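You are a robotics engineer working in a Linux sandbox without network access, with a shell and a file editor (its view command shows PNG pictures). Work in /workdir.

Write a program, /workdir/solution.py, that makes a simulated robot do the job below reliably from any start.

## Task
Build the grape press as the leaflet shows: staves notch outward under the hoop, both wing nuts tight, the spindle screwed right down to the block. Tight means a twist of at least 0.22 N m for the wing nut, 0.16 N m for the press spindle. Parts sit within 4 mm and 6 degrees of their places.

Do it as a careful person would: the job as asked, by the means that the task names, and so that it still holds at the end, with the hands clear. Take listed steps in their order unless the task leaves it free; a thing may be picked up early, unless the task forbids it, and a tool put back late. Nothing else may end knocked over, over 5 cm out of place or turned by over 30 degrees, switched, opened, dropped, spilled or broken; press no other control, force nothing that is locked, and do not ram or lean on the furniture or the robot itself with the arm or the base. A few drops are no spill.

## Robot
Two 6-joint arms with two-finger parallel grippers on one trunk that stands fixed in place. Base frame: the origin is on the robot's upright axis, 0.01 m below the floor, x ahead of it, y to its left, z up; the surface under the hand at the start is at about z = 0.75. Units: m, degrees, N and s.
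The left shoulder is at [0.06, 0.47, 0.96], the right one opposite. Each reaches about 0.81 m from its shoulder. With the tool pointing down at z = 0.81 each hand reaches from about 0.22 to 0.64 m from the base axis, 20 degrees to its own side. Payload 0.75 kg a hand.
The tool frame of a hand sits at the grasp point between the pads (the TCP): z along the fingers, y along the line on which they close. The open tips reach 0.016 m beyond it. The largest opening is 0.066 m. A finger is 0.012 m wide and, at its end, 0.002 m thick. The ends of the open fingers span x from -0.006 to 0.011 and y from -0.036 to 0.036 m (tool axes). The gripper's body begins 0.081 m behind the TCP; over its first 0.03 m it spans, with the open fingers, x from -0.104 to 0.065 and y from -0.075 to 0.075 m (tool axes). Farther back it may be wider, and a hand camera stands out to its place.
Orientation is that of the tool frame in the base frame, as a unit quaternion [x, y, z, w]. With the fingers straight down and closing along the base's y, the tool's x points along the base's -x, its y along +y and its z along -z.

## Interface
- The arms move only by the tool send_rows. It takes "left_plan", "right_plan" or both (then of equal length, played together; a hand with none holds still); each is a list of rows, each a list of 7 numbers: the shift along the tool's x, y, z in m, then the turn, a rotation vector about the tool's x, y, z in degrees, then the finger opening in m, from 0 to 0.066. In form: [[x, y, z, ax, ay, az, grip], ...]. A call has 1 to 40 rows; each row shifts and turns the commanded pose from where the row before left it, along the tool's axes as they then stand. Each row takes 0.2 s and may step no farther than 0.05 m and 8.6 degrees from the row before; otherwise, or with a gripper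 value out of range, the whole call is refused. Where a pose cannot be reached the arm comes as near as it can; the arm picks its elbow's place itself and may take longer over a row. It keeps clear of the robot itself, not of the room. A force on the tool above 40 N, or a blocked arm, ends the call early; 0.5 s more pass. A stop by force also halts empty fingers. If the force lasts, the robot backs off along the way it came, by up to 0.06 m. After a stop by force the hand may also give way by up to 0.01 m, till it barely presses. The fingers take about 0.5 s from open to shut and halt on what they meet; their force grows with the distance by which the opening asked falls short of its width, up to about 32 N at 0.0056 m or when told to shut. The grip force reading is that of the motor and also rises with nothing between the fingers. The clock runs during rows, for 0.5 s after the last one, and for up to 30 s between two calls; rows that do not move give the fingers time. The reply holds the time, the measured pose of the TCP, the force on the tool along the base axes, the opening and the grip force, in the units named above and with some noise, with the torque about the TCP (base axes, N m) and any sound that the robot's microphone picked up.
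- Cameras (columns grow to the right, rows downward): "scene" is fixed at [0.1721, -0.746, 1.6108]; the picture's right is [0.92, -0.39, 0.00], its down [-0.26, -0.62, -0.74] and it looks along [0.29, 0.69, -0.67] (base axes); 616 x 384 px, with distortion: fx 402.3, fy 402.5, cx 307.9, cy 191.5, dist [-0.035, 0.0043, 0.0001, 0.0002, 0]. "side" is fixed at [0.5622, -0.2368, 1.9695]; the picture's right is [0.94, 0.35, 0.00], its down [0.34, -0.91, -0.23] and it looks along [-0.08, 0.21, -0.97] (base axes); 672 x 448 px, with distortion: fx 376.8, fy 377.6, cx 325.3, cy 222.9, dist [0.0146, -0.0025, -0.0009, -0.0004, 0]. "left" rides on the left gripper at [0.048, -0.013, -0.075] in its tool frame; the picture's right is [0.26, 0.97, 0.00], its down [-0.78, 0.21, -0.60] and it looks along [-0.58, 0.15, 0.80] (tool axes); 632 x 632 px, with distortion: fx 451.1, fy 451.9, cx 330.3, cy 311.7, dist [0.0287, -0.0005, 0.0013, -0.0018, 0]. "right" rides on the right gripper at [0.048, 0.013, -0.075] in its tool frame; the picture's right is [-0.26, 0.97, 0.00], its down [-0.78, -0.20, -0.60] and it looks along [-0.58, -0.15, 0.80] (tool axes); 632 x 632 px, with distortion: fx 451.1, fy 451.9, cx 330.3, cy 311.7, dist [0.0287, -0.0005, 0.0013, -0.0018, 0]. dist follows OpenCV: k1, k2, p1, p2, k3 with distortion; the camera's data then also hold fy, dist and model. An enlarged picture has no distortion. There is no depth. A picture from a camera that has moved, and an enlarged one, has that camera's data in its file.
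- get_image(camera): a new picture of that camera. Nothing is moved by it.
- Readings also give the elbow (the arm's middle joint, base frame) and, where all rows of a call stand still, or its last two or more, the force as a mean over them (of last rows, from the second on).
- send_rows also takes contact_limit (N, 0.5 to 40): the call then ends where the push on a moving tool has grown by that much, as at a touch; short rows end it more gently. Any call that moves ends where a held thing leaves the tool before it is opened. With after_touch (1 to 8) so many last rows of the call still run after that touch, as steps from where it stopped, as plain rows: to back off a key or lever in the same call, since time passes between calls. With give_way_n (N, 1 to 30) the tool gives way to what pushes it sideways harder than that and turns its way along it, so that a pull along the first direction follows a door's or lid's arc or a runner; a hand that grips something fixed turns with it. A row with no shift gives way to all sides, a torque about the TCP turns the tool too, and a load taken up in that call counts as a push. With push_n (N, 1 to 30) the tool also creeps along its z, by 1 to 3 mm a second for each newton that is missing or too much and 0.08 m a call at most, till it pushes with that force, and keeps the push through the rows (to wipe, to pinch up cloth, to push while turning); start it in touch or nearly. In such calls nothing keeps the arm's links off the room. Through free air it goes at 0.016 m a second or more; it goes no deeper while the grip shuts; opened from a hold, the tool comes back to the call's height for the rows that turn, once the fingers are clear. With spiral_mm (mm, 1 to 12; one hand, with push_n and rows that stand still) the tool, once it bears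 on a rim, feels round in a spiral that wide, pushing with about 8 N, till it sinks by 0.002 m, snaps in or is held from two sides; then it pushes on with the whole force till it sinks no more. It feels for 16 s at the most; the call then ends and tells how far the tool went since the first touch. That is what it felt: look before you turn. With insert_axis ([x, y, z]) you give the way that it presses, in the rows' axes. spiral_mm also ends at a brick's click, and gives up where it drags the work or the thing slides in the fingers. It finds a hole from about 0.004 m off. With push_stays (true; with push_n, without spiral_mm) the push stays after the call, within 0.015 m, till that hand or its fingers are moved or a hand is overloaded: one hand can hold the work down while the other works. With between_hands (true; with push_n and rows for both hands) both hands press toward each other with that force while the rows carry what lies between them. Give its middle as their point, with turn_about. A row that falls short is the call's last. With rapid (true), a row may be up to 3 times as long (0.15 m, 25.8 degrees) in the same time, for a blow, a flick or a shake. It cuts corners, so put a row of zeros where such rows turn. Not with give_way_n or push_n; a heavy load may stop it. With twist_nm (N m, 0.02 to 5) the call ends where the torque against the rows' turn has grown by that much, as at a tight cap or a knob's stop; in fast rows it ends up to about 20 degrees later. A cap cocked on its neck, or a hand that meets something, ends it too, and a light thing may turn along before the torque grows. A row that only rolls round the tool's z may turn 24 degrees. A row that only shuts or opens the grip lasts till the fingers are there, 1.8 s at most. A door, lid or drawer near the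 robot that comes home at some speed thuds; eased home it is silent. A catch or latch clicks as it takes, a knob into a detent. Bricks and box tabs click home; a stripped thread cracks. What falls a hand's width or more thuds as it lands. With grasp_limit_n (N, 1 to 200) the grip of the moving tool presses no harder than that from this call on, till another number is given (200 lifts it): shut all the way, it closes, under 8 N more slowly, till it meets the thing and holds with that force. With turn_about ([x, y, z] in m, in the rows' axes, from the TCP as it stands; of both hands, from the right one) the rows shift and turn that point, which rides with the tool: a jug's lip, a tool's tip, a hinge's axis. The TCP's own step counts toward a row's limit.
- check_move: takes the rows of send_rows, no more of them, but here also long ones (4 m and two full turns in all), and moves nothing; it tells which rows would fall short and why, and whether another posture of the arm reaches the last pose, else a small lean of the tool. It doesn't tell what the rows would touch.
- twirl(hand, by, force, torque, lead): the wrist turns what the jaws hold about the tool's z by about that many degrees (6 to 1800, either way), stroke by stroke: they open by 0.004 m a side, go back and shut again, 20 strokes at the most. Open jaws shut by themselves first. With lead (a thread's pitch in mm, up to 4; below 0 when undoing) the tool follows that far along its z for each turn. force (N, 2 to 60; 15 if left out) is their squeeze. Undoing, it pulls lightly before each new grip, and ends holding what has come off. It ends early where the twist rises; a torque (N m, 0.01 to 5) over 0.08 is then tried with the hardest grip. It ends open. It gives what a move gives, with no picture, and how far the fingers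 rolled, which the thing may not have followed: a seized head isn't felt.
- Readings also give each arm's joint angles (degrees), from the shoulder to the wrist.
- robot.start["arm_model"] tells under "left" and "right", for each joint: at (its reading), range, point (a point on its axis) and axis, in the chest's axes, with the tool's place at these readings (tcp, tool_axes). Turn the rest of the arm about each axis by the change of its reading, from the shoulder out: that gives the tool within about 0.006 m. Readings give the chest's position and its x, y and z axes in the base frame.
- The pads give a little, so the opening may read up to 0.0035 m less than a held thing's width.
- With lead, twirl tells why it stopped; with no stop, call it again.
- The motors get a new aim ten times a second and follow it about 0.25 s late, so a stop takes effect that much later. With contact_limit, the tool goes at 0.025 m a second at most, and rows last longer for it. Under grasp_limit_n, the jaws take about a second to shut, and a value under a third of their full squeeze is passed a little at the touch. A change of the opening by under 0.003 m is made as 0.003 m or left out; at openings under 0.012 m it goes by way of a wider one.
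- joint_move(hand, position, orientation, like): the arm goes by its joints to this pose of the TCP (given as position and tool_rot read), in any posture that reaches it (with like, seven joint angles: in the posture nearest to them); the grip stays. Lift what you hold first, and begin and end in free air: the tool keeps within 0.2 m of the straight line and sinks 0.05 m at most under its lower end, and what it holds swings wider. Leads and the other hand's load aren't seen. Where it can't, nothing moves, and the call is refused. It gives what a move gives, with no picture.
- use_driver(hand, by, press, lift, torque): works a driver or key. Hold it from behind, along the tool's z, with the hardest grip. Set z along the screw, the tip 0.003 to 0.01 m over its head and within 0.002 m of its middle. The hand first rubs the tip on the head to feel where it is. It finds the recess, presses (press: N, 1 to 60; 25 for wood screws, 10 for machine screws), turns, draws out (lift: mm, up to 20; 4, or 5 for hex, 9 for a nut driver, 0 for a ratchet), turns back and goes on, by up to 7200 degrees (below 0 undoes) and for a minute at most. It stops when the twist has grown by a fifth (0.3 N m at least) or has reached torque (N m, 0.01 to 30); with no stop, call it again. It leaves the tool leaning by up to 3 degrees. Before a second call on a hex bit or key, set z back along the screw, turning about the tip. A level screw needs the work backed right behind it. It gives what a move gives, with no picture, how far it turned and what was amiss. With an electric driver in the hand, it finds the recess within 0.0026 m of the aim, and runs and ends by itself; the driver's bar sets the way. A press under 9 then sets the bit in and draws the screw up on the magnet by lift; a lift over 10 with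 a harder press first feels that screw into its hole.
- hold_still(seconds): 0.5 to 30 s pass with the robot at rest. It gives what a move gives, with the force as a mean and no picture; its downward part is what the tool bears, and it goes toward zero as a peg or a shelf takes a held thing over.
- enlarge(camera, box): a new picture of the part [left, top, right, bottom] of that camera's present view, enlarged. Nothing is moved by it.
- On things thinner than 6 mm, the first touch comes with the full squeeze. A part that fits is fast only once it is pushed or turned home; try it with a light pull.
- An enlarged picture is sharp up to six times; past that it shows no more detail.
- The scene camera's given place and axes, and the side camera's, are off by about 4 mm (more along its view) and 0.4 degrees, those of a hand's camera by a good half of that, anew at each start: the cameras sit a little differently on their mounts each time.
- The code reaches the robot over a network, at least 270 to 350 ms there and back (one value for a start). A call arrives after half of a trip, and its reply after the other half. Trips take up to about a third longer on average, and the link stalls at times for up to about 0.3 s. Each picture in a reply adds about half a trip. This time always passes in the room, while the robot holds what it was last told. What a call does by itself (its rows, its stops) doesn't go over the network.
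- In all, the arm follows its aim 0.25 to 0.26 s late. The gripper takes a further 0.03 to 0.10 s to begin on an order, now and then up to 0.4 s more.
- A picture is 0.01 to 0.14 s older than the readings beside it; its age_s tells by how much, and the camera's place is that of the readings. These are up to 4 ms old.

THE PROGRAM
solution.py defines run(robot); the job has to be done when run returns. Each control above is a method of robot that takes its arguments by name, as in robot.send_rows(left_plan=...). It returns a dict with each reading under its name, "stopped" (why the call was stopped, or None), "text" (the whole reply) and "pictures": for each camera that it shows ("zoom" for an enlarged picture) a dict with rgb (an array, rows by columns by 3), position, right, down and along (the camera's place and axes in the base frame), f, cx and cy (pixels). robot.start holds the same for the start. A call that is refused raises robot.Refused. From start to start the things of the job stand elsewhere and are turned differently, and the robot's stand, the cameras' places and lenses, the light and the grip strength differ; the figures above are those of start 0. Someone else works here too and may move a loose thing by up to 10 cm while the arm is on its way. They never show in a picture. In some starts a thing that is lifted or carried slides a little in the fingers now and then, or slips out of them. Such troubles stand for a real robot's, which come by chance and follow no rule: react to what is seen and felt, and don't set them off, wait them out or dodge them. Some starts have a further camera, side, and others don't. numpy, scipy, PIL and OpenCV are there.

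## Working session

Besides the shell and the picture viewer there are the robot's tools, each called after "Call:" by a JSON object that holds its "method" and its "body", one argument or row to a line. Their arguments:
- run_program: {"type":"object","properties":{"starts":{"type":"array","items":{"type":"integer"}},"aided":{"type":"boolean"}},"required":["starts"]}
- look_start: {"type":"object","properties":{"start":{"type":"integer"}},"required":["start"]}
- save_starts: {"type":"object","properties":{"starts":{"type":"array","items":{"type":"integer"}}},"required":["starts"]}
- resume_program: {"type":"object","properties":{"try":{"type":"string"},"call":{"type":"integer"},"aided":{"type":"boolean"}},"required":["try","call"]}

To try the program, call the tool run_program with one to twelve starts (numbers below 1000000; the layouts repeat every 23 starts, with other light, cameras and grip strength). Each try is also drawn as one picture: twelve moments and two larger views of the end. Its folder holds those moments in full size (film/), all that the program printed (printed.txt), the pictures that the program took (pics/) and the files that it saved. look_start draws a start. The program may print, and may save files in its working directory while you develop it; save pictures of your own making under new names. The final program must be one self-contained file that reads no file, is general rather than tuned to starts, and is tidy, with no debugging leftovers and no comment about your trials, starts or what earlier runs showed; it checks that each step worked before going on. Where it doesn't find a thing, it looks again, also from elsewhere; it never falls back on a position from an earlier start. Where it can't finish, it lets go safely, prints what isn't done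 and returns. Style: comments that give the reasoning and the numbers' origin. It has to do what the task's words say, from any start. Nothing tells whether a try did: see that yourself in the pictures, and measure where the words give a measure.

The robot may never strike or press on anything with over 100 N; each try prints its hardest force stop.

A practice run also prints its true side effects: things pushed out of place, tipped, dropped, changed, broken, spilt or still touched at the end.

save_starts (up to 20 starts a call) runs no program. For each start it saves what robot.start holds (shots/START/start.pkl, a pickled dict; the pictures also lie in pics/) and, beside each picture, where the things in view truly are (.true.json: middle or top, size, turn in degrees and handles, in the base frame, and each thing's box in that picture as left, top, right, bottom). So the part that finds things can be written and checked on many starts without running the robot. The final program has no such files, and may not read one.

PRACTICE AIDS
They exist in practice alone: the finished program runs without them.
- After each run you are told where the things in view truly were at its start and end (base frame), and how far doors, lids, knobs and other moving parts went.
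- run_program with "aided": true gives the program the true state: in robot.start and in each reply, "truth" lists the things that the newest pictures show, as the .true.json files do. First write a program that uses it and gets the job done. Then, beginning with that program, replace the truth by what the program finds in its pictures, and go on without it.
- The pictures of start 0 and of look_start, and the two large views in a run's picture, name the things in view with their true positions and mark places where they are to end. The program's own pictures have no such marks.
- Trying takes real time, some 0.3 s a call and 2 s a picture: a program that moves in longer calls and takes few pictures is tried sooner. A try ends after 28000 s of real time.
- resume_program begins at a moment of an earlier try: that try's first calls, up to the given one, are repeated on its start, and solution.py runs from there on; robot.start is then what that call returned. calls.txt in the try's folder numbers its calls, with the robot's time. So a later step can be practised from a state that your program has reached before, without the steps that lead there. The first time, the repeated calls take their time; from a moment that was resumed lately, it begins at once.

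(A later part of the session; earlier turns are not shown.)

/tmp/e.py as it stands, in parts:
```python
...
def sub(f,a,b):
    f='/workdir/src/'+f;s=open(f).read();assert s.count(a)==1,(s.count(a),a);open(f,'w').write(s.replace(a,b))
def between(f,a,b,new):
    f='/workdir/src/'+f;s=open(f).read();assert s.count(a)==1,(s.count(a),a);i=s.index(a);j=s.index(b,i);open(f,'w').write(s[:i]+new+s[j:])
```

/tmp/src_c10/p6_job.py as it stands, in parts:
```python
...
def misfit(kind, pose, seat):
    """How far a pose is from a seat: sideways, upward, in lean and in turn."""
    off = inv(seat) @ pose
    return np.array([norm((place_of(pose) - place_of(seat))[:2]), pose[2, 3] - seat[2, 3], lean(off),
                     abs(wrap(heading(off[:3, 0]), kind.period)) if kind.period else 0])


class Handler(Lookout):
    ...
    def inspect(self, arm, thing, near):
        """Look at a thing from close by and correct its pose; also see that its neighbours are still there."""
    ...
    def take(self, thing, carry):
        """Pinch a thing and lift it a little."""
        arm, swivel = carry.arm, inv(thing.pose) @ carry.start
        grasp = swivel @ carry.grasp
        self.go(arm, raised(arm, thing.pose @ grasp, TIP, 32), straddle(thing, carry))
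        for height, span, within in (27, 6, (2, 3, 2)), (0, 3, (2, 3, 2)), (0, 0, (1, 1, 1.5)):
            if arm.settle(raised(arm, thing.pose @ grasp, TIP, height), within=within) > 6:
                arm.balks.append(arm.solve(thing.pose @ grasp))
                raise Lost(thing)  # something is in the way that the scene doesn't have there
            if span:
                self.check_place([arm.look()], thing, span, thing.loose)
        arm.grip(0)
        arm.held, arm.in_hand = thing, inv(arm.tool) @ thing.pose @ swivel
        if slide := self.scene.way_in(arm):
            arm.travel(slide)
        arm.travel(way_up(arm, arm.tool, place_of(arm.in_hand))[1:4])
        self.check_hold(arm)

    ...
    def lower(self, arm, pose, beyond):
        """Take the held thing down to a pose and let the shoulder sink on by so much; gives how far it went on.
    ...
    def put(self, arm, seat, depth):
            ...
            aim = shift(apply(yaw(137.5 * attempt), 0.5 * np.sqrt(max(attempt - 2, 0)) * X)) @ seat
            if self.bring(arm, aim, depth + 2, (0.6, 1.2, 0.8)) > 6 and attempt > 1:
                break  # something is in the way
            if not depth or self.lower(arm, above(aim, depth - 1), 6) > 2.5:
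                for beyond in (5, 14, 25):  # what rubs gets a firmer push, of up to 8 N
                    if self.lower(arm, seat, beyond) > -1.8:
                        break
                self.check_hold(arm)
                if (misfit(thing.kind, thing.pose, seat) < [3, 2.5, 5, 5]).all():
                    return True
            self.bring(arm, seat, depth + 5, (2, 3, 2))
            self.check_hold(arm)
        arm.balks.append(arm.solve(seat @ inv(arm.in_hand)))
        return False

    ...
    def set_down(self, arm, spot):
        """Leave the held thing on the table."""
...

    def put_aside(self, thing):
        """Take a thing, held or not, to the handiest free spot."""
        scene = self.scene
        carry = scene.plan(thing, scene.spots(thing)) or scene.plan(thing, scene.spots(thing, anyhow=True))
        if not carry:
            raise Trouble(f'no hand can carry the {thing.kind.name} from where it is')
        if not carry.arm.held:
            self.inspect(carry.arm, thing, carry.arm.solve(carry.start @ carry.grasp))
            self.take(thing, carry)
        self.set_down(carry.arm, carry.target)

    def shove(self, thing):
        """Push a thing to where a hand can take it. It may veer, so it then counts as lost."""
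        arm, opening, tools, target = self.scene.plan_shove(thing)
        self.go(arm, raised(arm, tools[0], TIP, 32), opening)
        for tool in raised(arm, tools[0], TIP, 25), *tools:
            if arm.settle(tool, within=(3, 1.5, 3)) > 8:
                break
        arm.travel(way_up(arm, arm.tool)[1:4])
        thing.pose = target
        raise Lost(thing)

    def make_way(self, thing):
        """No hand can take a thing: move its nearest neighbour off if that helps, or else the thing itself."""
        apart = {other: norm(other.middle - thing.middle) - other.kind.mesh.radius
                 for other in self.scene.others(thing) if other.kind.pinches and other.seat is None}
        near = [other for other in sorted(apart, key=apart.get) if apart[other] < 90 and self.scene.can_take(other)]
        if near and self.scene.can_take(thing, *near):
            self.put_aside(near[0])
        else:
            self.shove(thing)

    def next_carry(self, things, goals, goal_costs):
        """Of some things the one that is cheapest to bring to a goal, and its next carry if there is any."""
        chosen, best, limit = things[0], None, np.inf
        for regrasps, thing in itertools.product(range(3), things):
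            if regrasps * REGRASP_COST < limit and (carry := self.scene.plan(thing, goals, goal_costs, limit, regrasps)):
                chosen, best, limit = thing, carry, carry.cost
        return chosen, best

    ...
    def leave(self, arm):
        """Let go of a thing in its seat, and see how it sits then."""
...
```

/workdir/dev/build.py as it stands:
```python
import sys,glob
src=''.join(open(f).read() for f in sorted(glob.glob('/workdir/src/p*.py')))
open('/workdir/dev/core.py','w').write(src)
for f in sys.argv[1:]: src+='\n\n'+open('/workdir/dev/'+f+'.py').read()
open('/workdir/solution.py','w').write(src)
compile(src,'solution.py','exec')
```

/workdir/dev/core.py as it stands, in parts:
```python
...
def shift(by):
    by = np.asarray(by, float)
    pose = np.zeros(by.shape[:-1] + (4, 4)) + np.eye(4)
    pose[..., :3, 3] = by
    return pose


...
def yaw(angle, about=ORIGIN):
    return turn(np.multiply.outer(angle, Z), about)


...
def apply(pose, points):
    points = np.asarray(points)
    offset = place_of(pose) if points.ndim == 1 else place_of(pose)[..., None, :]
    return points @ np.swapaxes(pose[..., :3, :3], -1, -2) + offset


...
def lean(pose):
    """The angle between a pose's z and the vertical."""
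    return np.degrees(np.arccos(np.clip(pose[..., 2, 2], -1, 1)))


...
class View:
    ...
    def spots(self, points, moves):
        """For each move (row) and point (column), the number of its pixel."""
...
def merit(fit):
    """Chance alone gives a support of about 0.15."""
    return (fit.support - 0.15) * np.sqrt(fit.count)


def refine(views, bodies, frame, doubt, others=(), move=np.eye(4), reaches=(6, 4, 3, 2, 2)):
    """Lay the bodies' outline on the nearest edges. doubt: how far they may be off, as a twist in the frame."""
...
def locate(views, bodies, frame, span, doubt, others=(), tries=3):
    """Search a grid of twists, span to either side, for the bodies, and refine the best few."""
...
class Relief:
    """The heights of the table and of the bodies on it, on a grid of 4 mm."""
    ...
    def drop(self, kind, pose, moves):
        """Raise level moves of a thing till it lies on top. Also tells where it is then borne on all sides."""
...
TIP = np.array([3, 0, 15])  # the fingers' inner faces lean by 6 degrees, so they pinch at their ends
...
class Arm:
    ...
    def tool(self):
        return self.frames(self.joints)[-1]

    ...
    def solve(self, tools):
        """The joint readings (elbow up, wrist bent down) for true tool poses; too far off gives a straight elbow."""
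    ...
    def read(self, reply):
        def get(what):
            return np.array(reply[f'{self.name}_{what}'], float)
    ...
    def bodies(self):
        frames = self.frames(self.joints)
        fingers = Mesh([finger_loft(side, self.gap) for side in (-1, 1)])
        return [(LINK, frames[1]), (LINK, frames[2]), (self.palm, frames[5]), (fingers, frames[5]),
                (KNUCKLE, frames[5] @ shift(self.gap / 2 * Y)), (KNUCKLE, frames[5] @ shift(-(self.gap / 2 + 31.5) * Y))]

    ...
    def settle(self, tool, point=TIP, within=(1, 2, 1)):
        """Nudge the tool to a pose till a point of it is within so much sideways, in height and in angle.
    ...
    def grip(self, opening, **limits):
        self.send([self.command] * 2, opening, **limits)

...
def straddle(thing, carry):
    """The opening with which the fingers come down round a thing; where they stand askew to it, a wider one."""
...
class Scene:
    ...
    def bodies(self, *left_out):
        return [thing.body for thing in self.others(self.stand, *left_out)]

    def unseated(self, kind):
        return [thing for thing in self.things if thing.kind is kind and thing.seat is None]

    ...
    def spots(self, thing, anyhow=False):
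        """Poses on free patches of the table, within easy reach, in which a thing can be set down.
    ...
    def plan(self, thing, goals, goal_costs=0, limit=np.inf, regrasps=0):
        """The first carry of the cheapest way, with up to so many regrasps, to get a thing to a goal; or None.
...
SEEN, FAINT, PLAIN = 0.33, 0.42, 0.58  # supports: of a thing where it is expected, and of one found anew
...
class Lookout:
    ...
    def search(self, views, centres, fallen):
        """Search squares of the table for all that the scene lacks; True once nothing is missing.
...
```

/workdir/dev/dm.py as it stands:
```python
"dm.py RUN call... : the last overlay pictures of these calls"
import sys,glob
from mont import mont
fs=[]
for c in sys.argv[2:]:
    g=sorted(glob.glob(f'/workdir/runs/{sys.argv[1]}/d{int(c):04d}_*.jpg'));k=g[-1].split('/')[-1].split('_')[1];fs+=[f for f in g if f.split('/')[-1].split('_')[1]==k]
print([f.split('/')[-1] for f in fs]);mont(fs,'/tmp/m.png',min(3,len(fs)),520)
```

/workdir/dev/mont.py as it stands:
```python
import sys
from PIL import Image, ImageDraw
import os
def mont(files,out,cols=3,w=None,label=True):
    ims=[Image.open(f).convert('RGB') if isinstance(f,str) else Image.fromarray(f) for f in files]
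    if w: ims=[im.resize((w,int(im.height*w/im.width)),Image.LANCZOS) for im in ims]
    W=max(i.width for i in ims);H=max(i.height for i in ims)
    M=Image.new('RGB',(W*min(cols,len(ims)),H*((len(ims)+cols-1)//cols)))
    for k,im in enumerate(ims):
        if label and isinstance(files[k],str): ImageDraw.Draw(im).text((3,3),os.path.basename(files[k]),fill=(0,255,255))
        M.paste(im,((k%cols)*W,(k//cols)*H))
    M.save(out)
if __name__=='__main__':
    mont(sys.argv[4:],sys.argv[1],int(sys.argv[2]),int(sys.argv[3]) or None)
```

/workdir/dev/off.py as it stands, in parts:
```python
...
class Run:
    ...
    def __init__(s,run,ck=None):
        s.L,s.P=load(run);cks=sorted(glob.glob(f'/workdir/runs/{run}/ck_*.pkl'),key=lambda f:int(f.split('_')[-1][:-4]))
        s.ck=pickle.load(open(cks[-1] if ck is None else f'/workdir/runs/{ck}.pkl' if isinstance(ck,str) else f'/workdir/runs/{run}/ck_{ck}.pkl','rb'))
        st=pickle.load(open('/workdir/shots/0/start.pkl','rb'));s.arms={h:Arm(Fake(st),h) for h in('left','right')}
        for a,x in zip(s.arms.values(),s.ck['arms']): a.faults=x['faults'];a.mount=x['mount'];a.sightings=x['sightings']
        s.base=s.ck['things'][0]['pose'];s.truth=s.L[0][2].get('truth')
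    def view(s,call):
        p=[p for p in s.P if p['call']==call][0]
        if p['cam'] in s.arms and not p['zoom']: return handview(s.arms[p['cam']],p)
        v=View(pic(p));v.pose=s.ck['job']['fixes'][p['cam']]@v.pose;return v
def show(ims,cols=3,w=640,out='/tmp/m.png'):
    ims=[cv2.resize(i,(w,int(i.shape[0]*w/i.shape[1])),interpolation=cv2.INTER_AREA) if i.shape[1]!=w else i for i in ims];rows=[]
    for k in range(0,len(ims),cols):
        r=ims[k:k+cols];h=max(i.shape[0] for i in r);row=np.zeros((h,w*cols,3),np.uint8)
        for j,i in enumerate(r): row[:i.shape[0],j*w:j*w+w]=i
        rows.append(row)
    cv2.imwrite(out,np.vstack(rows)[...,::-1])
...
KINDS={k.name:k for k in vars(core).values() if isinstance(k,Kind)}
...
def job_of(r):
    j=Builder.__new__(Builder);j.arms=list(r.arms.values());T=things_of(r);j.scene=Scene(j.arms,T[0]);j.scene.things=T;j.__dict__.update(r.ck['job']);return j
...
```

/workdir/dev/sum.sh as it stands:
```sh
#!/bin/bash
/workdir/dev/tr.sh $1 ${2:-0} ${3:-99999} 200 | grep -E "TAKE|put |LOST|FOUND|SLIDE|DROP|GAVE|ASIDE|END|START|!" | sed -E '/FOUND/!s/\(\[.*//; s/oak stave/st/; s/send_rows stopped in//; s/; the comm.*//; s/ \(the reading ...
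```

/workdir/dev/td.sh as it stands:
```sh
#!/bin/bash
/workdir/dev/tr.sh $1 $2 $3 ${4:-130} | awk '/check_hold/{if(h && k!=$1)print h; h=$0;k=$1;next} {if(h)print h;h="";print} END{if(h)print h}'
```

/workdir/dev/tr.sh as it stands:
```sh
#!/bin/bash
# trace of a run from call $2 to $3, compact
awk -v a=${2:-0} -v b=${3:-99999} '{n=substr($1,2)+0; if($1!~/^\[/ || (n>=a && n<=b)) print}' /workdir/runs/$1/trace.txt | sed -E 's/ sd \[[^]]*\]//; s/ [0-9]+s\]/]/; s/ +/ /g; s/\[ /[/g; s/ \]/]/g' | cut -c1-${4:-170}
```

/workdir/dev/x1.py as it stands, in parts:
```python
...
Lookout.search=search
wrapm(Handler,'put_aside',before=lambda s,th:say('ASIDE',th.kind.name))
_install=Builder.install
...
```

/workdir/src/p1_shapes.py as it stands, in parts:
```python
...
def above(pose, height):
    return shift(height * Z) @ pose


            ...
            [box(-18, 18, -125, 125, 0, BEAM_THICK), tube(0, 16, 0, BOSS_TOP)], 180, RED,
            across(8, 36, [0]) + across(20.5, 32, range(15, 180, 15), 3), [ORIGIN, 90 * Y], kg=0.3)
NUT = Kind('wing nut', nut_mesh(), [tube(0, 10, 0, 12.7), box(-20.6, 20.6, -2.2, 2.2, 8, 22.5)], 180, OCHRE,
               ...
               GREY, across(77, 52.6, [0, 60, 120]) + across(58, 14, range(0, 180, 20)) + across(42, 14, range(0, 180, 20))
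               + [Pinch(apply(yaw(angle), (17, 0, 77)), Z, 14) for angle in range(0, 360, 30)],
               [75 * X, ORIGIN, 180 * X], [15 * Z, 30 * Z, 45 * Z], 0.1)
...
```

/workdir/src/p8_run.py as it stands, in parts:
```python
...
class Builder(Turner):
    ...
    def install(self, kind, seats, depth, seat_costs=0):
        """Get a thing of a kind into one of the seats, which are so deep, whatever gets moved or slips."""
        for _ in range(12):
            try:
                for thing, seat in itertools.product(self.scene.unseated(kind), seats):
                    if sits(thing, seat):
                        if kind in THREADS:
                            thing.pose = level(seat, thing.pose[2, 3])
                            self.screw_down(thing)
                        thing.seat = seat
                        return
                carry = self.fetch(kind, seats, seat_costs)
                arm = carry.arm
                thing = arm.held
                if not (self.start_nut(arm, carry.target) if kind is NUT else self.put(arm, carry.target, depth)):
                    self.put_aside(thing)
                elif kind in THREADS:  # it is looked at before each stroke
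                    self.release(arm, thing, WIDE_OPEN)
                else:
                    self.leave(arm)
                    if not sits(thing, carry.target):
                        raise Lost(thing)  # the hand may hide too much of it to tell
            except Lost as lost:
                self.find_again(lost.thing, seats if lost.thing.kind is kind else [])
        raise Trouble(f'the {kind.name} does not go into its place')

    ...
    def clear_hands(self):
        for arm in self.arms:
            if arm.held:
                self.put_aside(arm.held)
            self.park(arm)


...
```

```bash
cd /workdir && dev/sum.sh 044_start28 570 740; dev/td.sh 044_start28 580 594 | cut -c1-200
```

```text
[582] press beam left 32 swivel 0 [0. 0. 20.5] tilt 53 cost 8.6 final True at [-168.4 -253.8 0.3 0.4 158.8] 
[592] SLIDE 4 4.01 3.64
[593] !  row 3 (left hand): the held thing left the tool
[593] LOST press beam [-165.4 -254.2 12.2 0.9 158.8] ['fetch', 'take', 'travel', 'follow', 'send']
[606] FOUND press beam [-168.2 -269.6 -0.7 0.1 160.] ([0.35, -0.18, 0.75], -104.0, 0, [0.73, 0.76])
[612] press beam left 32 swivel 0 [0. 0. 20.5] tilt 53 cost 13.6 final True at [-167.9 -270. 0. 0.3 159.8] 
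[622] SLIDE 6 4.14 3.59
[623] !  row 7 (left hand): the held thing left the tool
[623] LOST press beam [-166. -266.5 13. 0.7 159.9] ['fetch', 'take', 'travel', 'follow', 'send']
[636] FOUND press beam [-168.6 -274.4 -0.6 0.1 164.1] ([0.35, -0.19, 0.75], -100.0, 0, [0.73, 0.76])
[642] press beam left 32 swivel 0 [0. 0. 20.5] tilt 53 cost 13.8 final True at [-168.3 -275. -0.3 0.3 163.9] 
[649] SLIDE 6 4.14 3.59 F F F F
[655] !  row 4 (left hand): the held thing left the tool
[655] LOST press beam [-165.8 -277.3 28.1 1. 163.3] ['put', 'hover', 'drive', 'travel', 'follow', 'send']
[668] FOUND press beam [-172.2 -278.5 -0.6 0.1 164.] ([0.35, -0.19, 0.75], -100.0, 0, [0.73, 0.76])
[674] press beam left 32 swivel 0 [0. 0. 20.5] tilt 53 cost 15.3 final True at [-171.8 -279. -0.3 0.3 163.9] 
[684] SLIDE 6 4.17 3.62
[685] !  row 27 (left hand): the held thing left the tool
[685] LOST press beam [-189.8 -219.5 9.8 1.1 164.2] ['fetch', 'take', 'travel', 'follow', 'send']
[697] FOUND press beam [-181.3 -243.5 -0.6 0.1 160.1] ([0.33, -0.16, 0.75], -104.0, 0, [0.73, 0.76])
[703] press beam left 32 swivel 0 [0. 0. 20.5] tilt 53 cost 7.0 final True at [-181.3 -244.3 -0.4 0.4 160.] 
[713] SLIDE 3 3.92 3.65 >15
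[582] inspected press beam [-168.4 -253.8 0.3 0.4 158.8]
[582] TAKE press beam left 32 swivel 0 [0. 0. 20.5] tilt 53 cost 8.6 final True at [-168.4 -253.8 0.3 0.4 158.8] ([0.352, -0.173, 
[584] settle 3.1 1 [1.7 0.1 2.6 1. -0.2 0.2] q [58.9 60.1 55.9 56.2 28.6 -75.7]
[585] check_place sup 0.80 n 316 [-0.2 0.3 -0.2 0.1 0.5 0.]
[586] settle 2.6 1 [-0.6 1.6 -1.9 0.5 -0.2 0.2] q [58.9 63.5 55.9 62.6 27.2 -82.4]
[587] check_place sup 0.80 n 328 [-0.1 -0.1 -0.1 0. -0.3 -0.2]
[591] settle 0.6 4 [-0.6 -0.2 -0.1 -0.9 -0.4 0.3] q [59. 63.5 56.4 66.4 26.6 -86.4]
[592] grip 0 gap 36.7
[592] SLIDE 4 4.0186444566401915 3.6496038469920897
[593] ! send_rows stopped in row 3 (left hand): the held thing left the tool; the commanded pose is now the measured one
[593] LOST press beam [-165.4 -254.2 12.2 0.9 158.8] ['fetch', 'take', 'travel', 'follow', 'send']
```

```bash
cd /workdir && dev/td.sh 044_start29 558 602 | cut -c1-120 | head -32; rm -f /tmp/m.png; dev/py dm.py 044_start29 624 653; cat runs/04[1-4]_*/trace.txt | awk '/TAKE/{match($0,/TAKE [a-z]+ [a-z]+/);k=substr($0,RSTART+5,RLENGTH-5);match($0,/(left|right) [0-9.]+/);split(substr($0,RSTART,RLENGTH),a," ");w=a[2]} /grip 0 gap/{if(k){g[k" "w]=g[k" "w]" "int($NF-w+100.5)-100;n[k" "w","int($NF-w+100.5)-100]++;k=""}} END{for(x in n)print x":"n[x]}' | sort | tr '\n' ';'
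```

```text
[558] inspected iron hoop [-219.2 -24.7 0.4 0.3 50.9]
[558] TAKE iron hoop left 7.8 swivel 0 [73. 0. 7.] tilt 30 cost 0.3 final True at [-219.2 -24.7 0.4 0.3 50.9] ([0.317, 0
[560] settle 1.7 1 [0.6 -0.4 1.5 0.2 0. -0.] q [42.8 45.9 78. 33.1 59.5 -109.6]
[561] check_place sup 0.68 n 347 [-0.5 -0.6 -0.5 -0.1 0.2 0.]
[562] settle 2.2 1 [-0.9 1.8 -0.9 0.7 0.3 0.1] q [42.8 49.3 78. 34.1 57.1 -111.4]
[563] check_place sup 0.61 n 212 [-0.2 -1.6 -0.4 -0.1 0. 0.5]
[564] settle 0.3 1 [0.2 0.2 -0.1 0.1 0. -0.3] q [42.9 49.3 78. 34.6 56.6 -111.8]
[565] grip 0 gap 7.4
[567] check_hold sup 0.72 n 47 [-0.1 0.3 -0.5 -1.3 0.5 0.1]
[567] PUT iron hoop [0. 0. 117. 0. 180.] gap 7.4
[571] settle 1.7 2 [-0.1 -0.8 -1.6 0.4 -0.2 0.8] q [57.7 41.1 63.3 -28.5 55.2 63.7]
[574] check_hold sup 0.61 n 544 [0.4 -0. -0.1 0.4 5.7 -0.3]
[575] settle 2.1 1 [-0.1 0.9 -1.9 0.6 0.4 0.7] q [57.2 40.9 63.4 -27.2 55.2 63.5]
[583] settle 0.9 8 [0.3 0.8 -0.3 0.1 0.1 0.] q [57. 40.8 65.7 -27.7 52.3 64.1]
[584] lower [-1.1 0.1 0.7 0.1 0.3 0.1]
[586] settle 1.5 2 [-0.9 -0.1 -1.2 0.2 -0.5 0.3] q [57.5 40.8 65.8 -28.7 52.4 65.2]
[589] check_hold sup 0.63 n 470 [-3.5 -0.5 -5.3 0.1 10. -1.7]
[597] settle 1.5 8 [-1. -1. -0.6 0.3 0.6 -0.8] q [59.6 38.8 74.7 -42.7 44.1 76.2]
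[598] lower [-0.2 1.6 -0.4 0.2 0.1 -0.2]
[599] settle 1.3 1 [0.6 0.5 -1.1 -0.5 -0.1 0.3] q [59.7 38.8 74.7 -43.8 44.1 78.3]
[602] check_hold sup 0.57 n 589 [1.4 -0.7 1. -1. 3.9 0.9]
['d0624_120_check_hold0.jpg', 'd0624_120_check_hold1.jpg', 'd0624_120_check_hold2.jpg', 'd0653_126_check_hold0.jpg', 'd0653_126_check_hold1.jpg', 'd0653_126_check_hold2.jpg']
iron hoop 4.1,1:12;iron hoop 4.1,2:2;iron hoop 7.8,-8:1;iron hoop 7.8,0:17;oak stave 13.6,-1:32;oak stave 13.6,-2:1;oak stave 34.2,-1:2;oak stave 34.2,0:122;oak stave 8.0,-1:99;oak stave 8.0,5:1;press beam 32,-1:8;press beam 32,0:11;press beam 32,5:1;press beam 36,0:4;press spindle 14.0,-1:5;press spindle 14.0,3:1;press spindle 14.0,4:2;press spindle 52.6,-1:6;press spindle 52.6,-2:2;pressing block 45.6,-1:21;pressing plate 24,-1:24;pressing plate 24,-2:5;wing nut 19.4,-1:27;wing nut 19.4,-2:5;wing nut 41.2,0:3;
```

View /tmp/m.png

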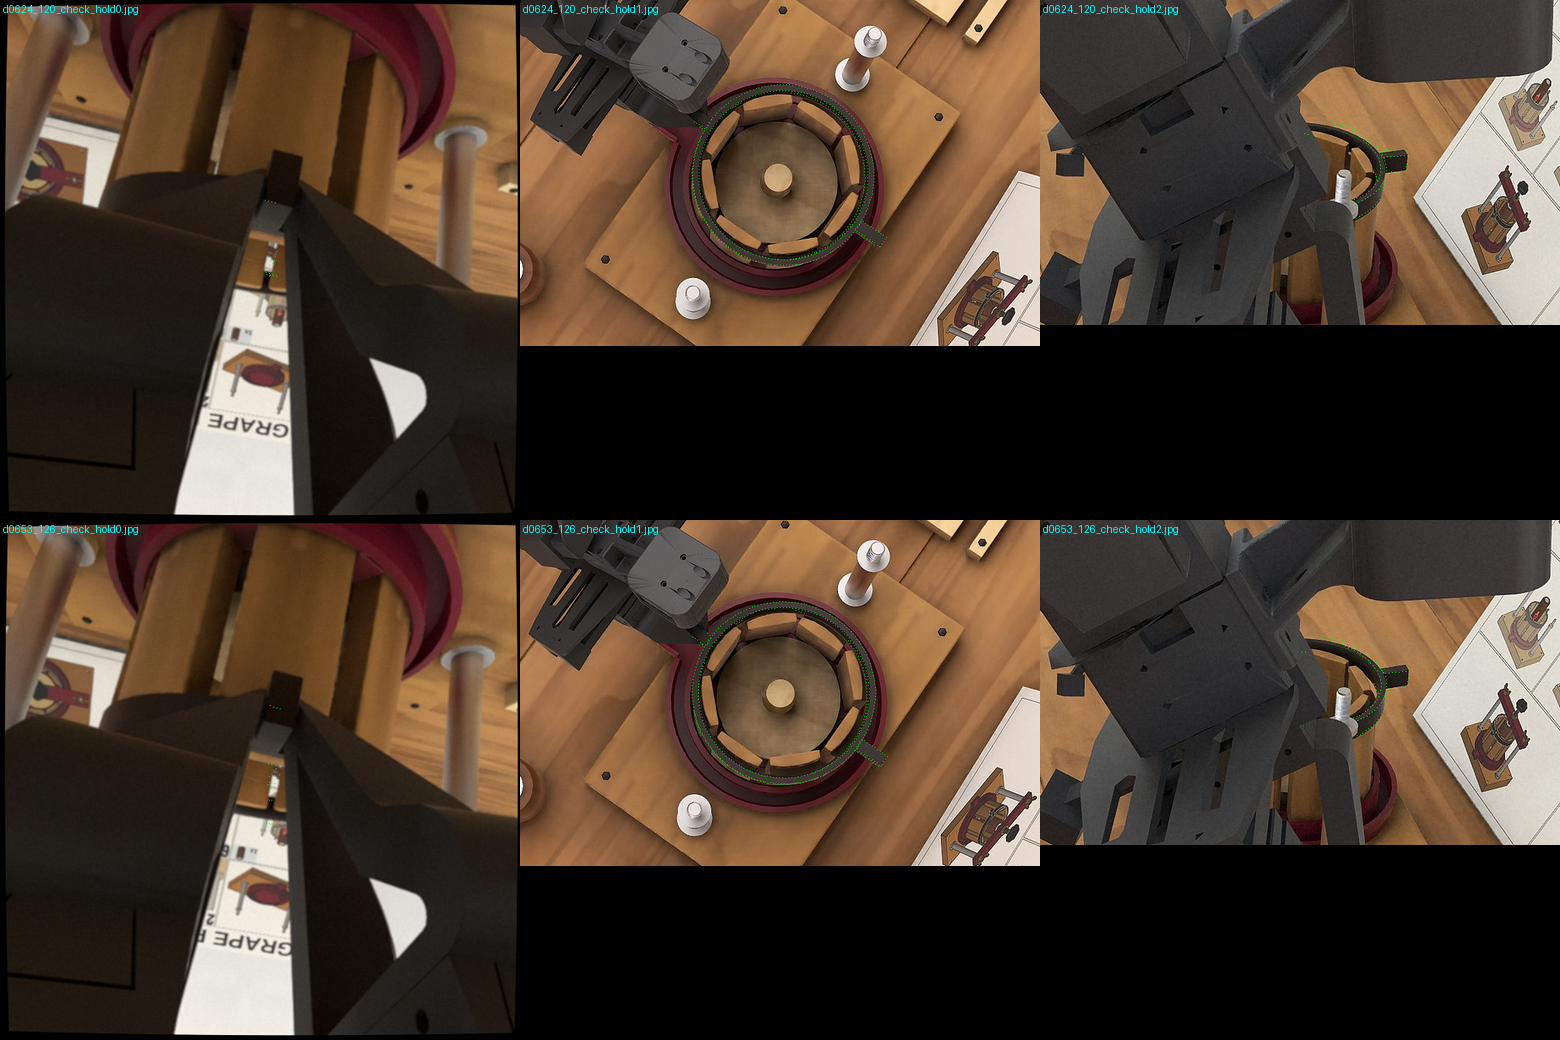

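```bash
cd /workdir && dev/td.sh 044_start29 603 767 | grep settle | cut -c1-120 | awk 'NR%4==1'; for f in runs/04[134]_*/trace.txt; do awk '/PUT/{match($0,/PUT [a-z]+ [a-z]+/);k=substr($0,RSTART+4,RLENGTH-4)} /put (True|False)/{print k, $(NF-1), $NF}' $f; done | awk '{a[$2]=a[$2]" "($3=="False"?"F":"")$4} END{for(k in a) if(k!="stave") print k":"a[k]}'; for f in runs/04[134]_*/trace.txt; do awk '/PUT iron/{p=1} /check_hold/{if(p){printf "%s ", $(NF-1);p=0}}' $f; done
```

```text
[604] settle 0.8 2 [-0.1 -0.1 0.8 -0.2 0. -0.] q [59.6 38.9 74.8 -43.4 44.2 78.5]
[632] settle 0.3 4 [-0.3 0.1 -0.1 -0. -0.2 -0.2] q [59.9 38.9 75.6 -45.1 43.7 79.3]
[663] settle 0.4 3 [0.4 0.2 -0. -0. 0.2 0.2] q [60.1 38.4 78.1 -49.3 41.2 84.2]
[696] settle 1.1 4 [-0.2 -0.5 0.9 -0.1 0.1 -0.2] q [60.3 38. 79.2 -51.7 40.2 87.6]
[728] settle 1.3 8 [0.3 -0.4 1.1 -0.2 -0.2 -0.2] q [61.2 37.2 84.6 -65.8 36.4 100.6]
[746] settle 1.3 2 [-0.2 0.5 -1.2 0. 0.3 0.2] q [61.9 38.6 80.7 -59.7 41.4 94.8]
spindle: 13 21 19 12 21 14 12 12 17 18
block: 16 18 15 18 17 15 13 16 16 12 11 13
beam: 16 19 20 16 12 17 20 15 14 16 13
plate: 13 12 11 16 15 13 10 11 16 11 15 12 20 12 18 14 11 17 14 14 19 16 15 14 17 17
hoop: 17 18 24 15 18 18 14 20 15 15 F200 15 13 13
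0.1 0.1 0.1 0.1 0.1 0.1 0.1 0.1 0.1 0.1 0.1 0.1 0.1 0.1 0.1 
```

```bash
cd /workdir && cat > /tmp/a.py <<'E'
from off import *
r=Run('044_start29');B=inv(r.base);a=r.arms['left'];print(r.base[2,3])
for n,k,q,i in r.L:
    if i in(567,573,588,601,608,623,627,652,669,766):
        p=[p for p in r.P if p['call']==i][0];a.read(p['state'])
        for t in q.get('truth') or []:
            if t['name']=='iron hoop': print(i,apply(B,np.array(t['centre'])*1000),t['tilt'],t['foot_top_z'],'tip',apply(B@a.tool,TIP),round(180-lean(a.tool)),p['state']['left_gripper_force'],p['state']['left_contact_force'])
        if i==623: print([(apply(B,np.array(t['centre'])*1000).round(),t['tilt']) for t in q['truth'] if t['name']=='oak stave'])
show([r.view(623).rgb[60:360,130:520],r.view(624).rgb[100:400,220:610],r.view(622).rgb[100:400,130:520]],3,520)
E
rm -f /tmp/m.png; dev/py /tmp/a.py
```

```text
734.6612539735672
567 [-219.26  -23.98   57.34] 1 [0.784, 0.8] tip [-172.81   29.71   54.51] 30 32.0 [10.0, -9.9, -10.4]
573 [ -2.71   1.1  145.34] 6 [0.864, 0.895] tip [-73.18  -2.06 149.72] 30 31.8 [5.1, -8.6, 2.2]
588 [ -3.94   2.97 134.34] 6 [0.853, 0.886] tip [-73.58  -0.64 140.21] 31 31.9 [6.9, -9.6, -6.6]
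601 [ -0.84   2.33 133.34] 2 [0.857, 0.879] tip [-71.43   0.57 134.44] 40 31.5 [9.7, -16.6, -10.1]
608 [ -2.19   5.19 134.34] 3 [0.858, 0.881] tip [-72.72   2.42 135.18] 39 31.8 [10.0, -19.3, -8.8]
623 [  1.27   1.58 126.34] 1 [0.853, 0.869] tip [-68.92  -0.3  122.73] 40 31.8 [-11.6, 14.9, 19.8]
[(array([37., 41., 85.]), 1), (array([ -1., -53.,  85.]), 0), (array([54.,  2., 85.]), 0), (array([ 38., -37.,  85.]), 0), (array([-1., 56., 85.]), 2), (array([-39., -37.,  85.]), 1), (array([-55.,   2.,  85.]), 2), (array([-40.,  40.,  85.]), 1)]
627 [ -1.08   4.32 136.34] 1 [0.862, 0.88] tip [-71.65   2.33 133.63] 40 31.7 [10.3, -20.9, -7.7]
652 [  1.51  -0.41 128.34] 2 [0.852, 0.874] tip [-68.93  -1.75 121.94] 41 31.9 [-8.3, 4.7, 23.9]
669 [  1.39   0.59 131.34] 4 [0.852, 0.879] tip [-67.97  -0.23 121.56] 44 32.2 [-6.8, 7.8, 22.1]
766 [ -2.19   5.19 131.34] 3 [0.855, 0.877] tip [-71.86   4.   132.7 ] 48 32.0 [5.9, -12.7, -8.3]
```

View /tmp/m.png

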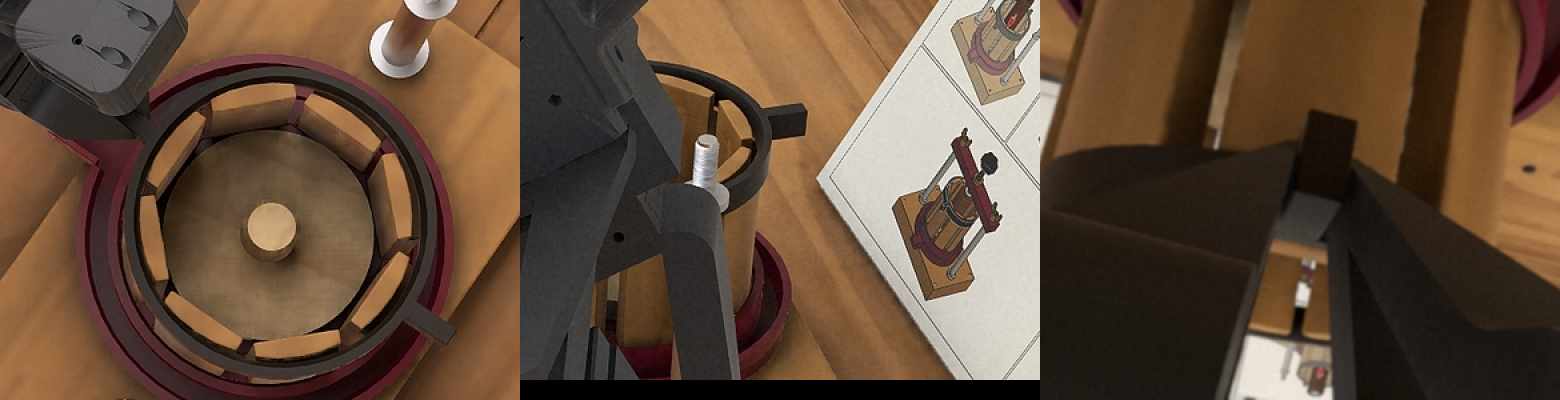

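```bash
cd /workdir && cat > dev/holdtest.py <<'E'
"holdtest.py KIND RUN... : replay check_hold during put, compare with truth"
from off import *
import re
kind=[k for n,k in KINDS.items() if sys.argv[1] in n][0]
def variants(name,views,thing,frame,others):
    freedom=np.array([1,.4,1,.7,2,.7])
    fit=locate(views,[thing.body],frame,np.zeros(6),freedom,others)
    S=[([8,0,8,4,20,4],5,.08),([15,0,15,12,50,8],5,.08)]
    if name=='B':
        w=locate(views,[thing.body],frame,[0,0,0,0,12,0],freedom*[1,1,1,1,5,1],others)
        fit=w if merit(w)>merit(fit)+.2 else fit
    for span,f,m in S:
        w=locate(views,[thing.body],frame,span,f*freedom,others)
        fit=w if w.support>fit.support+m and merit(w)>merit(fit) else fit
        if fit.support>FAINT: break
    return fit
for run in sys.argv[2:]:
    T=open(f'/workdir/runs/{run}/trace.txt').read().split('\n');num=lambda l:int(l[1:].split()[0])
    i=max(k for k,l in enumerate(T) if 'TAKE '+kind.name in l);c0=num(T[i])
    ck=max(c for c in (int(f.split('_')[-1][:-4]) for f in glob.glob(f'/workdir/runs/{run}/ck_*')) if c<c0)
    r=Run(run,ck);j=job_of(r);a=r.arms['left' if ' left ' in T[i] else 'right'];B=inv(r.base)
    at=[float(x) for x in re.search(r'at \[(.*?)\]',T[i]).group(1).split()];th=j.scene.unseated(kind)[0];th.pose=r.base@shift(at[:3])@yaw(at[4])
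    g=next(num(l) for l in T[i:] if 'grip 0' in l);a.read([q for n,k,q,c in r.L if c==g][0]);a.held=th
    H={v:inv(a.tool)@th.pose for v in 'AB'}
    for l in T[i:]:
        if 'put ' in l or 'LOST' in l or (l and num(l)>c0+120): break
        if 'check_hold' in l:
            c=num(l);P={p['call']:p for p in r.P};cs=[c-2,c-1,c] if P[c]['zoom'] else [c];V=[r.view(x) for x in cs]
            for b in j.arms: b.read(P[c]['state'])
            for v in V[1:]: v.blockers+=j.arms[0].bodies()+j.arms[1].bodies()
            th.pose=a.tool@H['A']
            if len(V)>1:
                for v in V:
                    f=refine([v],[j.scene.base.body],j.middle,[1,1,1,.2,.2,.2],j.scene.bodies(j.scene.base,th)+[th.body])
                    if f.support>.45 and f.count>60: v.pose=inv(f.move)@v.pose
            t=[t for n,k,q,x in r.L if x in cs for t in q.get('truth') or [] if t['name']==kind.name];out=''
            for v in 'AB':
                th.pose=a.tool@H[v];f=variants(v,V,th,a.tool@shift(TIP),j.scene.bodies());th.pose=f.move@th.pose;H[v]=inv(a.tool)@th.pose
                if t: out+=f" {v} {(th.middle-np.array(t[0]['centre'])*1000).round()} {lean(th.pose):.0f} s{f.support:.2f}"
            if t and len(V)>1: print(run[-2:],c,'tilt',t[0]['tilt'],out.replace('.]',']').replace('. ',' '),flush=True)
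E
python3 dev/build.py; (dev/py holdtest.py hoop 044_start29 044_start24 > /tmp/o1 2>&1 & dev/py holdtest.py hoop 044_start{27,28,31,32,35} 043_start{7,10,14} > /tmp/o2 2>&1; wait); cat /tmp/o1 /tmp/o2
```

```text
29 574 tilt 6  A [ 2 -3  6] 1 s0.59 B [ 2 -2 -2] 6 s0.61
29 574 tilt 6  A [ 2 -3  6] 2 s0.58 B [ 2 -2 -2] 6 s0.62
29 589 tilt 6  A [ 2 -3  6] 1 s0.58 B [ 2 -2 -1] 6 s0.57
29 589 tilt 6  A [ 2 -3  5] 3 s0.57 B [ 2 -2 -2] 6 s0.60
29 602 tilt 2  A [ 1 -3  5] 5 s0.64 B [ 1 -3  6] 4 s0.54
29 602 tilt 2  A [ 1 -3  5] 5 s0.64 B [ 1 -3  5] 5 s0.62
29 609 tilt 3  A [ 1 -3  5] 5 s0.59 B [ 1 -3  5] 5 s0.59
29 609 tilt 3  A [ 1 -3  5] 5 s0.59 B [ 1 -3  5] 5 s0.59
29 624 tilt 1  A [ 2 -2  2] 6 s0.57 B [ 2 -2  2] 6 s0.57
29 624 tilt 1  A [ 1 -2  3] 4 s0.66 B [ 1 -2  3] 3 s0.68
29 628 tilt 1  A [ 1 -2  3] 3 s0.61 B [ 1 -3  6] 1 s0.65
29 628 tilt 1  A [ 1 -2  3] 3 s0.61 B [ 1 -3  6] 1 s0.67
29 638 tilt 2  A [ 1 -3  3] 5 s0.62 B [ 1 -4  9] 1 s0.66
29 638 tilt 2  A [ 1 -3  3] 5 s0.63 B [ 1 -4  9] 1 s0.66
29 653 tilt 2  A [ 1 -2  1] 1 s0.62 B [ 1 -3  7] 2 s0.64
29 653 tilt 2  A [ 1 -2  1] 1 s0.62 B [ 1 -2  3] 2 s0.66
29 660 tilt 3  A [ 1 -3  2] 1 s0.66 B [ 1 -3  4] 2 s0.64
29 660 tilt 3  A [ 1 -3  2] 1 s0.66 B [ 1 -3  5] 2 s0.65
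29 670 tilt 4  A [ 1 -2  1] 2 s0.68 B [ 1 -2  4] 1 s0.67
29 670 tilt 4  A [ 1 -2  2] 2 s0.67 B [ 1 -2  4] 1 s0.67
29 674 tilt 4  A [ 1 -2  3] 1 s0.65 B [ 1 -2  5] 2 s0.64
29 674 tilt 4  A [ 1 -2  2] 1 s0.65 B [ 1 -2  5] 3 s0.63
24 668 tilt 2  A [1 4 5] 1 s0.69 B [1 4 5] 1 s0.69
24 668 tilt 2  A [1 4 5] 1 s0.69 B [1 4 5] 1 s0.69
24 682 tilt 1  A [0 5 4] 1 s0.60 B [0 5 4] 1 s0.60
24 682 tilt 1  A [0 5 4] 1 s0.60 B [0 5 4] 1 s0.60
27 628 tilt 1  A [-7 -0 -6] 1 s0.57 B [-7 -0 -6] 1 s0.58
27 628 tilt 1  A [-7  0 -6] 1 s0.58 B [-7  0 -6] 1 s0.60
27 635 tilt 1  A [-6  0 -4] 1 s0.61 B [-6  0 -4] 1 s0.61
27 635 tilt 1  A [-6  0 -4] 1 s0.61 B [-6  0 -4] 1 s0.61
28 498 tilt 2  A [-0  1  3] 1 s0.62 B [-0  1  3] 1 s0.62
28 498 tilt 2  A [-0  1  3] 1 s0.63 B [-0  1  3] 1 s0.63
28 508 tilt 0  A [-0  1  3] 1 s0.64 B [-0  1  3] 1 s0.64
28 508 tilt 0  A [-0  1  3] 1 s0.65 B [-0  1  3] 1 s0.65
31 712 tilt 2  A [7 1 9] 1 s0.79 B [7 1 9] 1 s0.79
31 712 tilt 2  A [7 1 9] 1 s0.79 B [7 1 9] 1 s0.79
31 722 tilt 0  A [7 1 9] 1 s0.82 B [7 1 9] 1 s0.82
31 722 tilt 0  A [7 1 9] 1 s0.81 B [7 1 9] 1 s0.81
32 569 tilt 0  A [ 7 -3  1] 1 s0.74 B [ 7 -3  1] 1 s0.74
32 569 tilt 0  A [ 7 -4  1] 1 s0.74 B [ 7 -4  1] 1 s0.74
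32 576 tilt 0  A [ 8 -2  0] 0 s0.68 B [ 8 -2  0] 0 s0.68
32 576 tilt 0  A [ 8 -2  0] 0 s0.68 B [ 8 -2  0] 0 s0.68
35 653 tilt 1  A [4 3 1] 1 s0.72 B [4 3 1] 1 s0.72
35 653 tilt 1  A [3 3 1] 1 s0.72 B [3 3 1] 1 s0.72
35 661 tilt 1  A [3 3 0] 1 s0.69 B [3 3 0] 1 s0.69
35 661 tilt 1  A [3 3 0] 1 s0.69 B [3 3 0] 1 s0.69
t7 666 tilt 0  A [2 5 2] 1 s0.70 B [2 5 2] 1 s0.70
t7 666 tilt 0  A [2 5 2] 1 s0.70 B [2 5 2] 1 s0.70
t7 674 tilt 1  A [2 5 1] 1 s0.66 B [2 5 1] 1 s0.66
t7 674 tilt 1  A [2 5 1] 1 s0.66 B [2 5 1] 1 s0.66
10 772 tilt 6  A [-5 -1  7] 5 s0.71 B [-5 -1  7] 5 s0.71
10 772 tilt 6  A [-5 -1  7] 5 s0.71 B [-5 -1  7] 5 s0.71
10 783 tilt 1  A [-5 -1  7] 1 s0.65 B [-5 -1  7] 1 s0.65
10 783 tilt 1  A [-5 -1  7] 1 s0.65 B [-5 -1  7] 1 s0.65
14 859 tilt 1  A [ 1 -3  0] 1 s0.71 B [ 1 -3  0] 1 s0.71
14 859 tilt 1  A [ 1 -3  0] 1 s0.71 B [ 1 -3  0] 1 s0.71
14 872 tilt 0  A [ 1 -3 -0] 1 s0.71 B [ 1 -3 -0] 1 s0.71
14 872 tilt 0  A [ 1 -3 -0] 1 s0.71 B [ 1 -3 -0] 1 s0.71
```

```bash
cd /workdir && cat > /tmp/a.py <<'E'
exec(open('/tmp/e.py').read())
sub('p1_shapes.py',"range(15, 180, 15), 3)","range(15, 180, 15), 6)")
sub('p1_shapes.py',"(17, 0, 77)), Z, 14)","(17, 0, 77)), Z, 18)")
sub('p6_job.py',"""        arm.grip(0)
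        arm.held, arm.in_hand""","""        arm.grip(0)
        if arm.gap > carry.width + 3:  # the fingertips have caught a wider part just below
            arm.grip(straddle(thing, carry))
            arm.settle(above(arm.tool, 1.7), within=(1, 0.5, 1.5))
            arm.grip(0)
        arm.held, arm.in_hand""")
sub('p6_job.py',"""                if (misfit(thing.kind, thing.pose, seat) < [3, 2.5, 5, 5]).all():
""","""                # The hand may hide how deep it is. If it keeps stopping short, it is let go and looked at then.
                allowed = [3, 2.5, 5, 5] if attempt < 3 else [4, max(depth - 3, 3), 7, 6]
                if (misfit(thing.kind, thing.pose, seat) < allowed).all():
""")
between('p6_job.py',"    def put_aside(self, thing):","    def shove(",'''    def put_aside(self, arm):
        """Take the held thing to the handiest free spot; if none can be reached, leave it on what is below."""
        scene, thing = self.scene, arm.held
        carry = scene.plan(thing, scene.spots(thing)) or scene.plan(thing, scene.spots(thing, anyhow=True))
        if carry:
            self.set_down(arm, carry.target)
        else:
            moves, _ = Relief(scene.table, scene.bodies()).drop(thing.kind, thing.pose, np.eye(4)[None])
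            self.lower(arm, moves[0] @ thing.pose, 6)
            self.leave(arm)

''')
sub('p6_job.py',"""            self.put_aside(near[0])
""","""            carry = self.scene.plan(near[0], self.scene.spots(near[0]))
            self.inspect(carry.arm, near[0], carry.arm.solve(carry.start @ carry.grasp))
            self.take(near[0], carry)
            self.put_aside(carry.arm)
""")
sub('p6_job.py',"""            self.take(thing, carry)
            _, carry = self.next_carry([thing], goals, goal_costs)
            if not carry:
                self.put_aside(thing)
            elif carry.final:
                return carry
            else:
                self.set_down(carry.arm, carry.target)
""","""            self.take(thing, carry)
            _, onward = self.next_carry([thing], goals, goal_costs)
            if not onward:
                self.put_aside(carry.arm)
            elif onward.final:
                return onward
            else:
                self.set_down(carry.arm, onward.target)
""")
sub('p8_run.py',"self.put_aside(thing)","self.put_aside(arm)")
sub('p8_run.py',"self.put_aside(arm.held)","self.put_aside(arm)")
E
python3 /tmp/a.py; sed -i "s/before=lambda s,th:say('ASIDE',th.kind.name)/before=lambda s,a:say('ASIDE',a.held.kind.name)/" dev/x1.py; dev/sum.sh 044_start24 740 900; for s in 24 27 28 31 32 35; do grep -E "swing|thread|CKPT" runs/044_start$s/trace.txt | grep -B4 -E "CKPT (wing nut|press spindle)" | grep -v "check_thread\|^--" | sed -E 's/ [0-9]+s\] +/] /; s/ +/ /g; s/real.*//; s/tq.*//; s/thread \[ *[-0-9.]+ [-0-9.]+/th/; s/^\[[0-9]+\]//' | tr '\n' ';' ; echo; done
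```

```text
 >17
[768] LOST press spindle [65.1 -283.4 5.7 74.9 -63.6] ['fetch', 'inspect']
[780] FOUND press spindle [63.5 -277.8 5.8 75. -81.] ([0.55, -0.31, 0.75], 91.0, 74, [0.71, 0.80])
[784] wing nut right 19.4 swivel 0 [0. 0. 7.] tilt 30 cost 0.7 final True at [-133.5 -352.3 1.2 0.1 106.8] 
[806] START NUT True 13
 th 182.4 0. -26.3] lag 4; swing right 150 piece True gap 21.9 ; th 181.8 0. -114.1] lag -9; CKPT wing nut ; th 182.8 0. -120.1] lag 1; swing left 120 piece True gap 20.8 ; th 181.9 0. 170.6] lag -6; CKPT wing nut ; th 149. 0. -68.8] lag 29; th 148.5 0. -68.7] lag 0; CKPT press spindle ;
 th 182.1 0. -32. ] lag 0; swing right 155 piece True gap 21.0 ; th 181.6 0. -116.3] lag 11; CKPT wing nut ; th 182.2 0. -131.3] lag 0; swing left 150 piece True gap 22.7 ; th 181.1 0. 163.5] lag 29; CKPT wing nut ; th 149.4 0. 120.8] lag 28; th 147.9 0. 120.5] lag 0; CKPT press spindle ;
 th 182.3 0. 80.5] lag 1; swing right 100 piece True gap 21.8 ; th 181. 0. 38.5] lag 6; CKPT wing nut ; th 182.3 0. -86.1] lag 3; swing left 180 piece True gap 21.1 ; th 180.9 0. 139. ] lag 23; CKPT wing nut ; th 149.1 0. 13.1] lag 29; th 147.7 0. 12.8] lag 0; CKPT press spindle ;
 th 182.4 0. -37.8] lag 1; swing right 180 piece True gap 21.1 ; th 181.9 0. -114.5] lag 18; CKPT wing nut ; th 181.9 0. -113.1] lag 3; swing right 80 piece True gap 21.8 ; th 181.4 0. -169.8] lag 14; CKPT wing nut ; th 148.8 0. -90.2] lag 29; th 146.7 0. -89.8] lag 0; CKPT press spindle ;
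 th 181.9 0. -108.5] lag 0; swing right 130 piece True gap 21.4 ; th 182.4 0. -163. ] lag 8; CKPT wing nut ; th 181.7 0. -130.7] lag 5; swing left 140 piece True gap 21.1 ; th 181.8 0. 170.4] lag 12; CKPT wing nut ; th 149.3 0. -69.7] lag 28; th 148.5 0. -69.3] lag 0; CKPT press spindle ;
 th 181.8 0. -32.5] lag 0; swing right 170 piece True gap 21.8 ; th 181.6 0. -127.5] lag 7; CKPT wing nut ; th 181.6 0. -105.9] lag 0; swing right 70 piece True gap 20.6 ; th 181.8 0. -126.9] lag 34; CKPT wing nut ; th 149.1 0. -78.9] lag 29; th 148.2 0. -78.9] lag 0; CKPT press spindle ;
```

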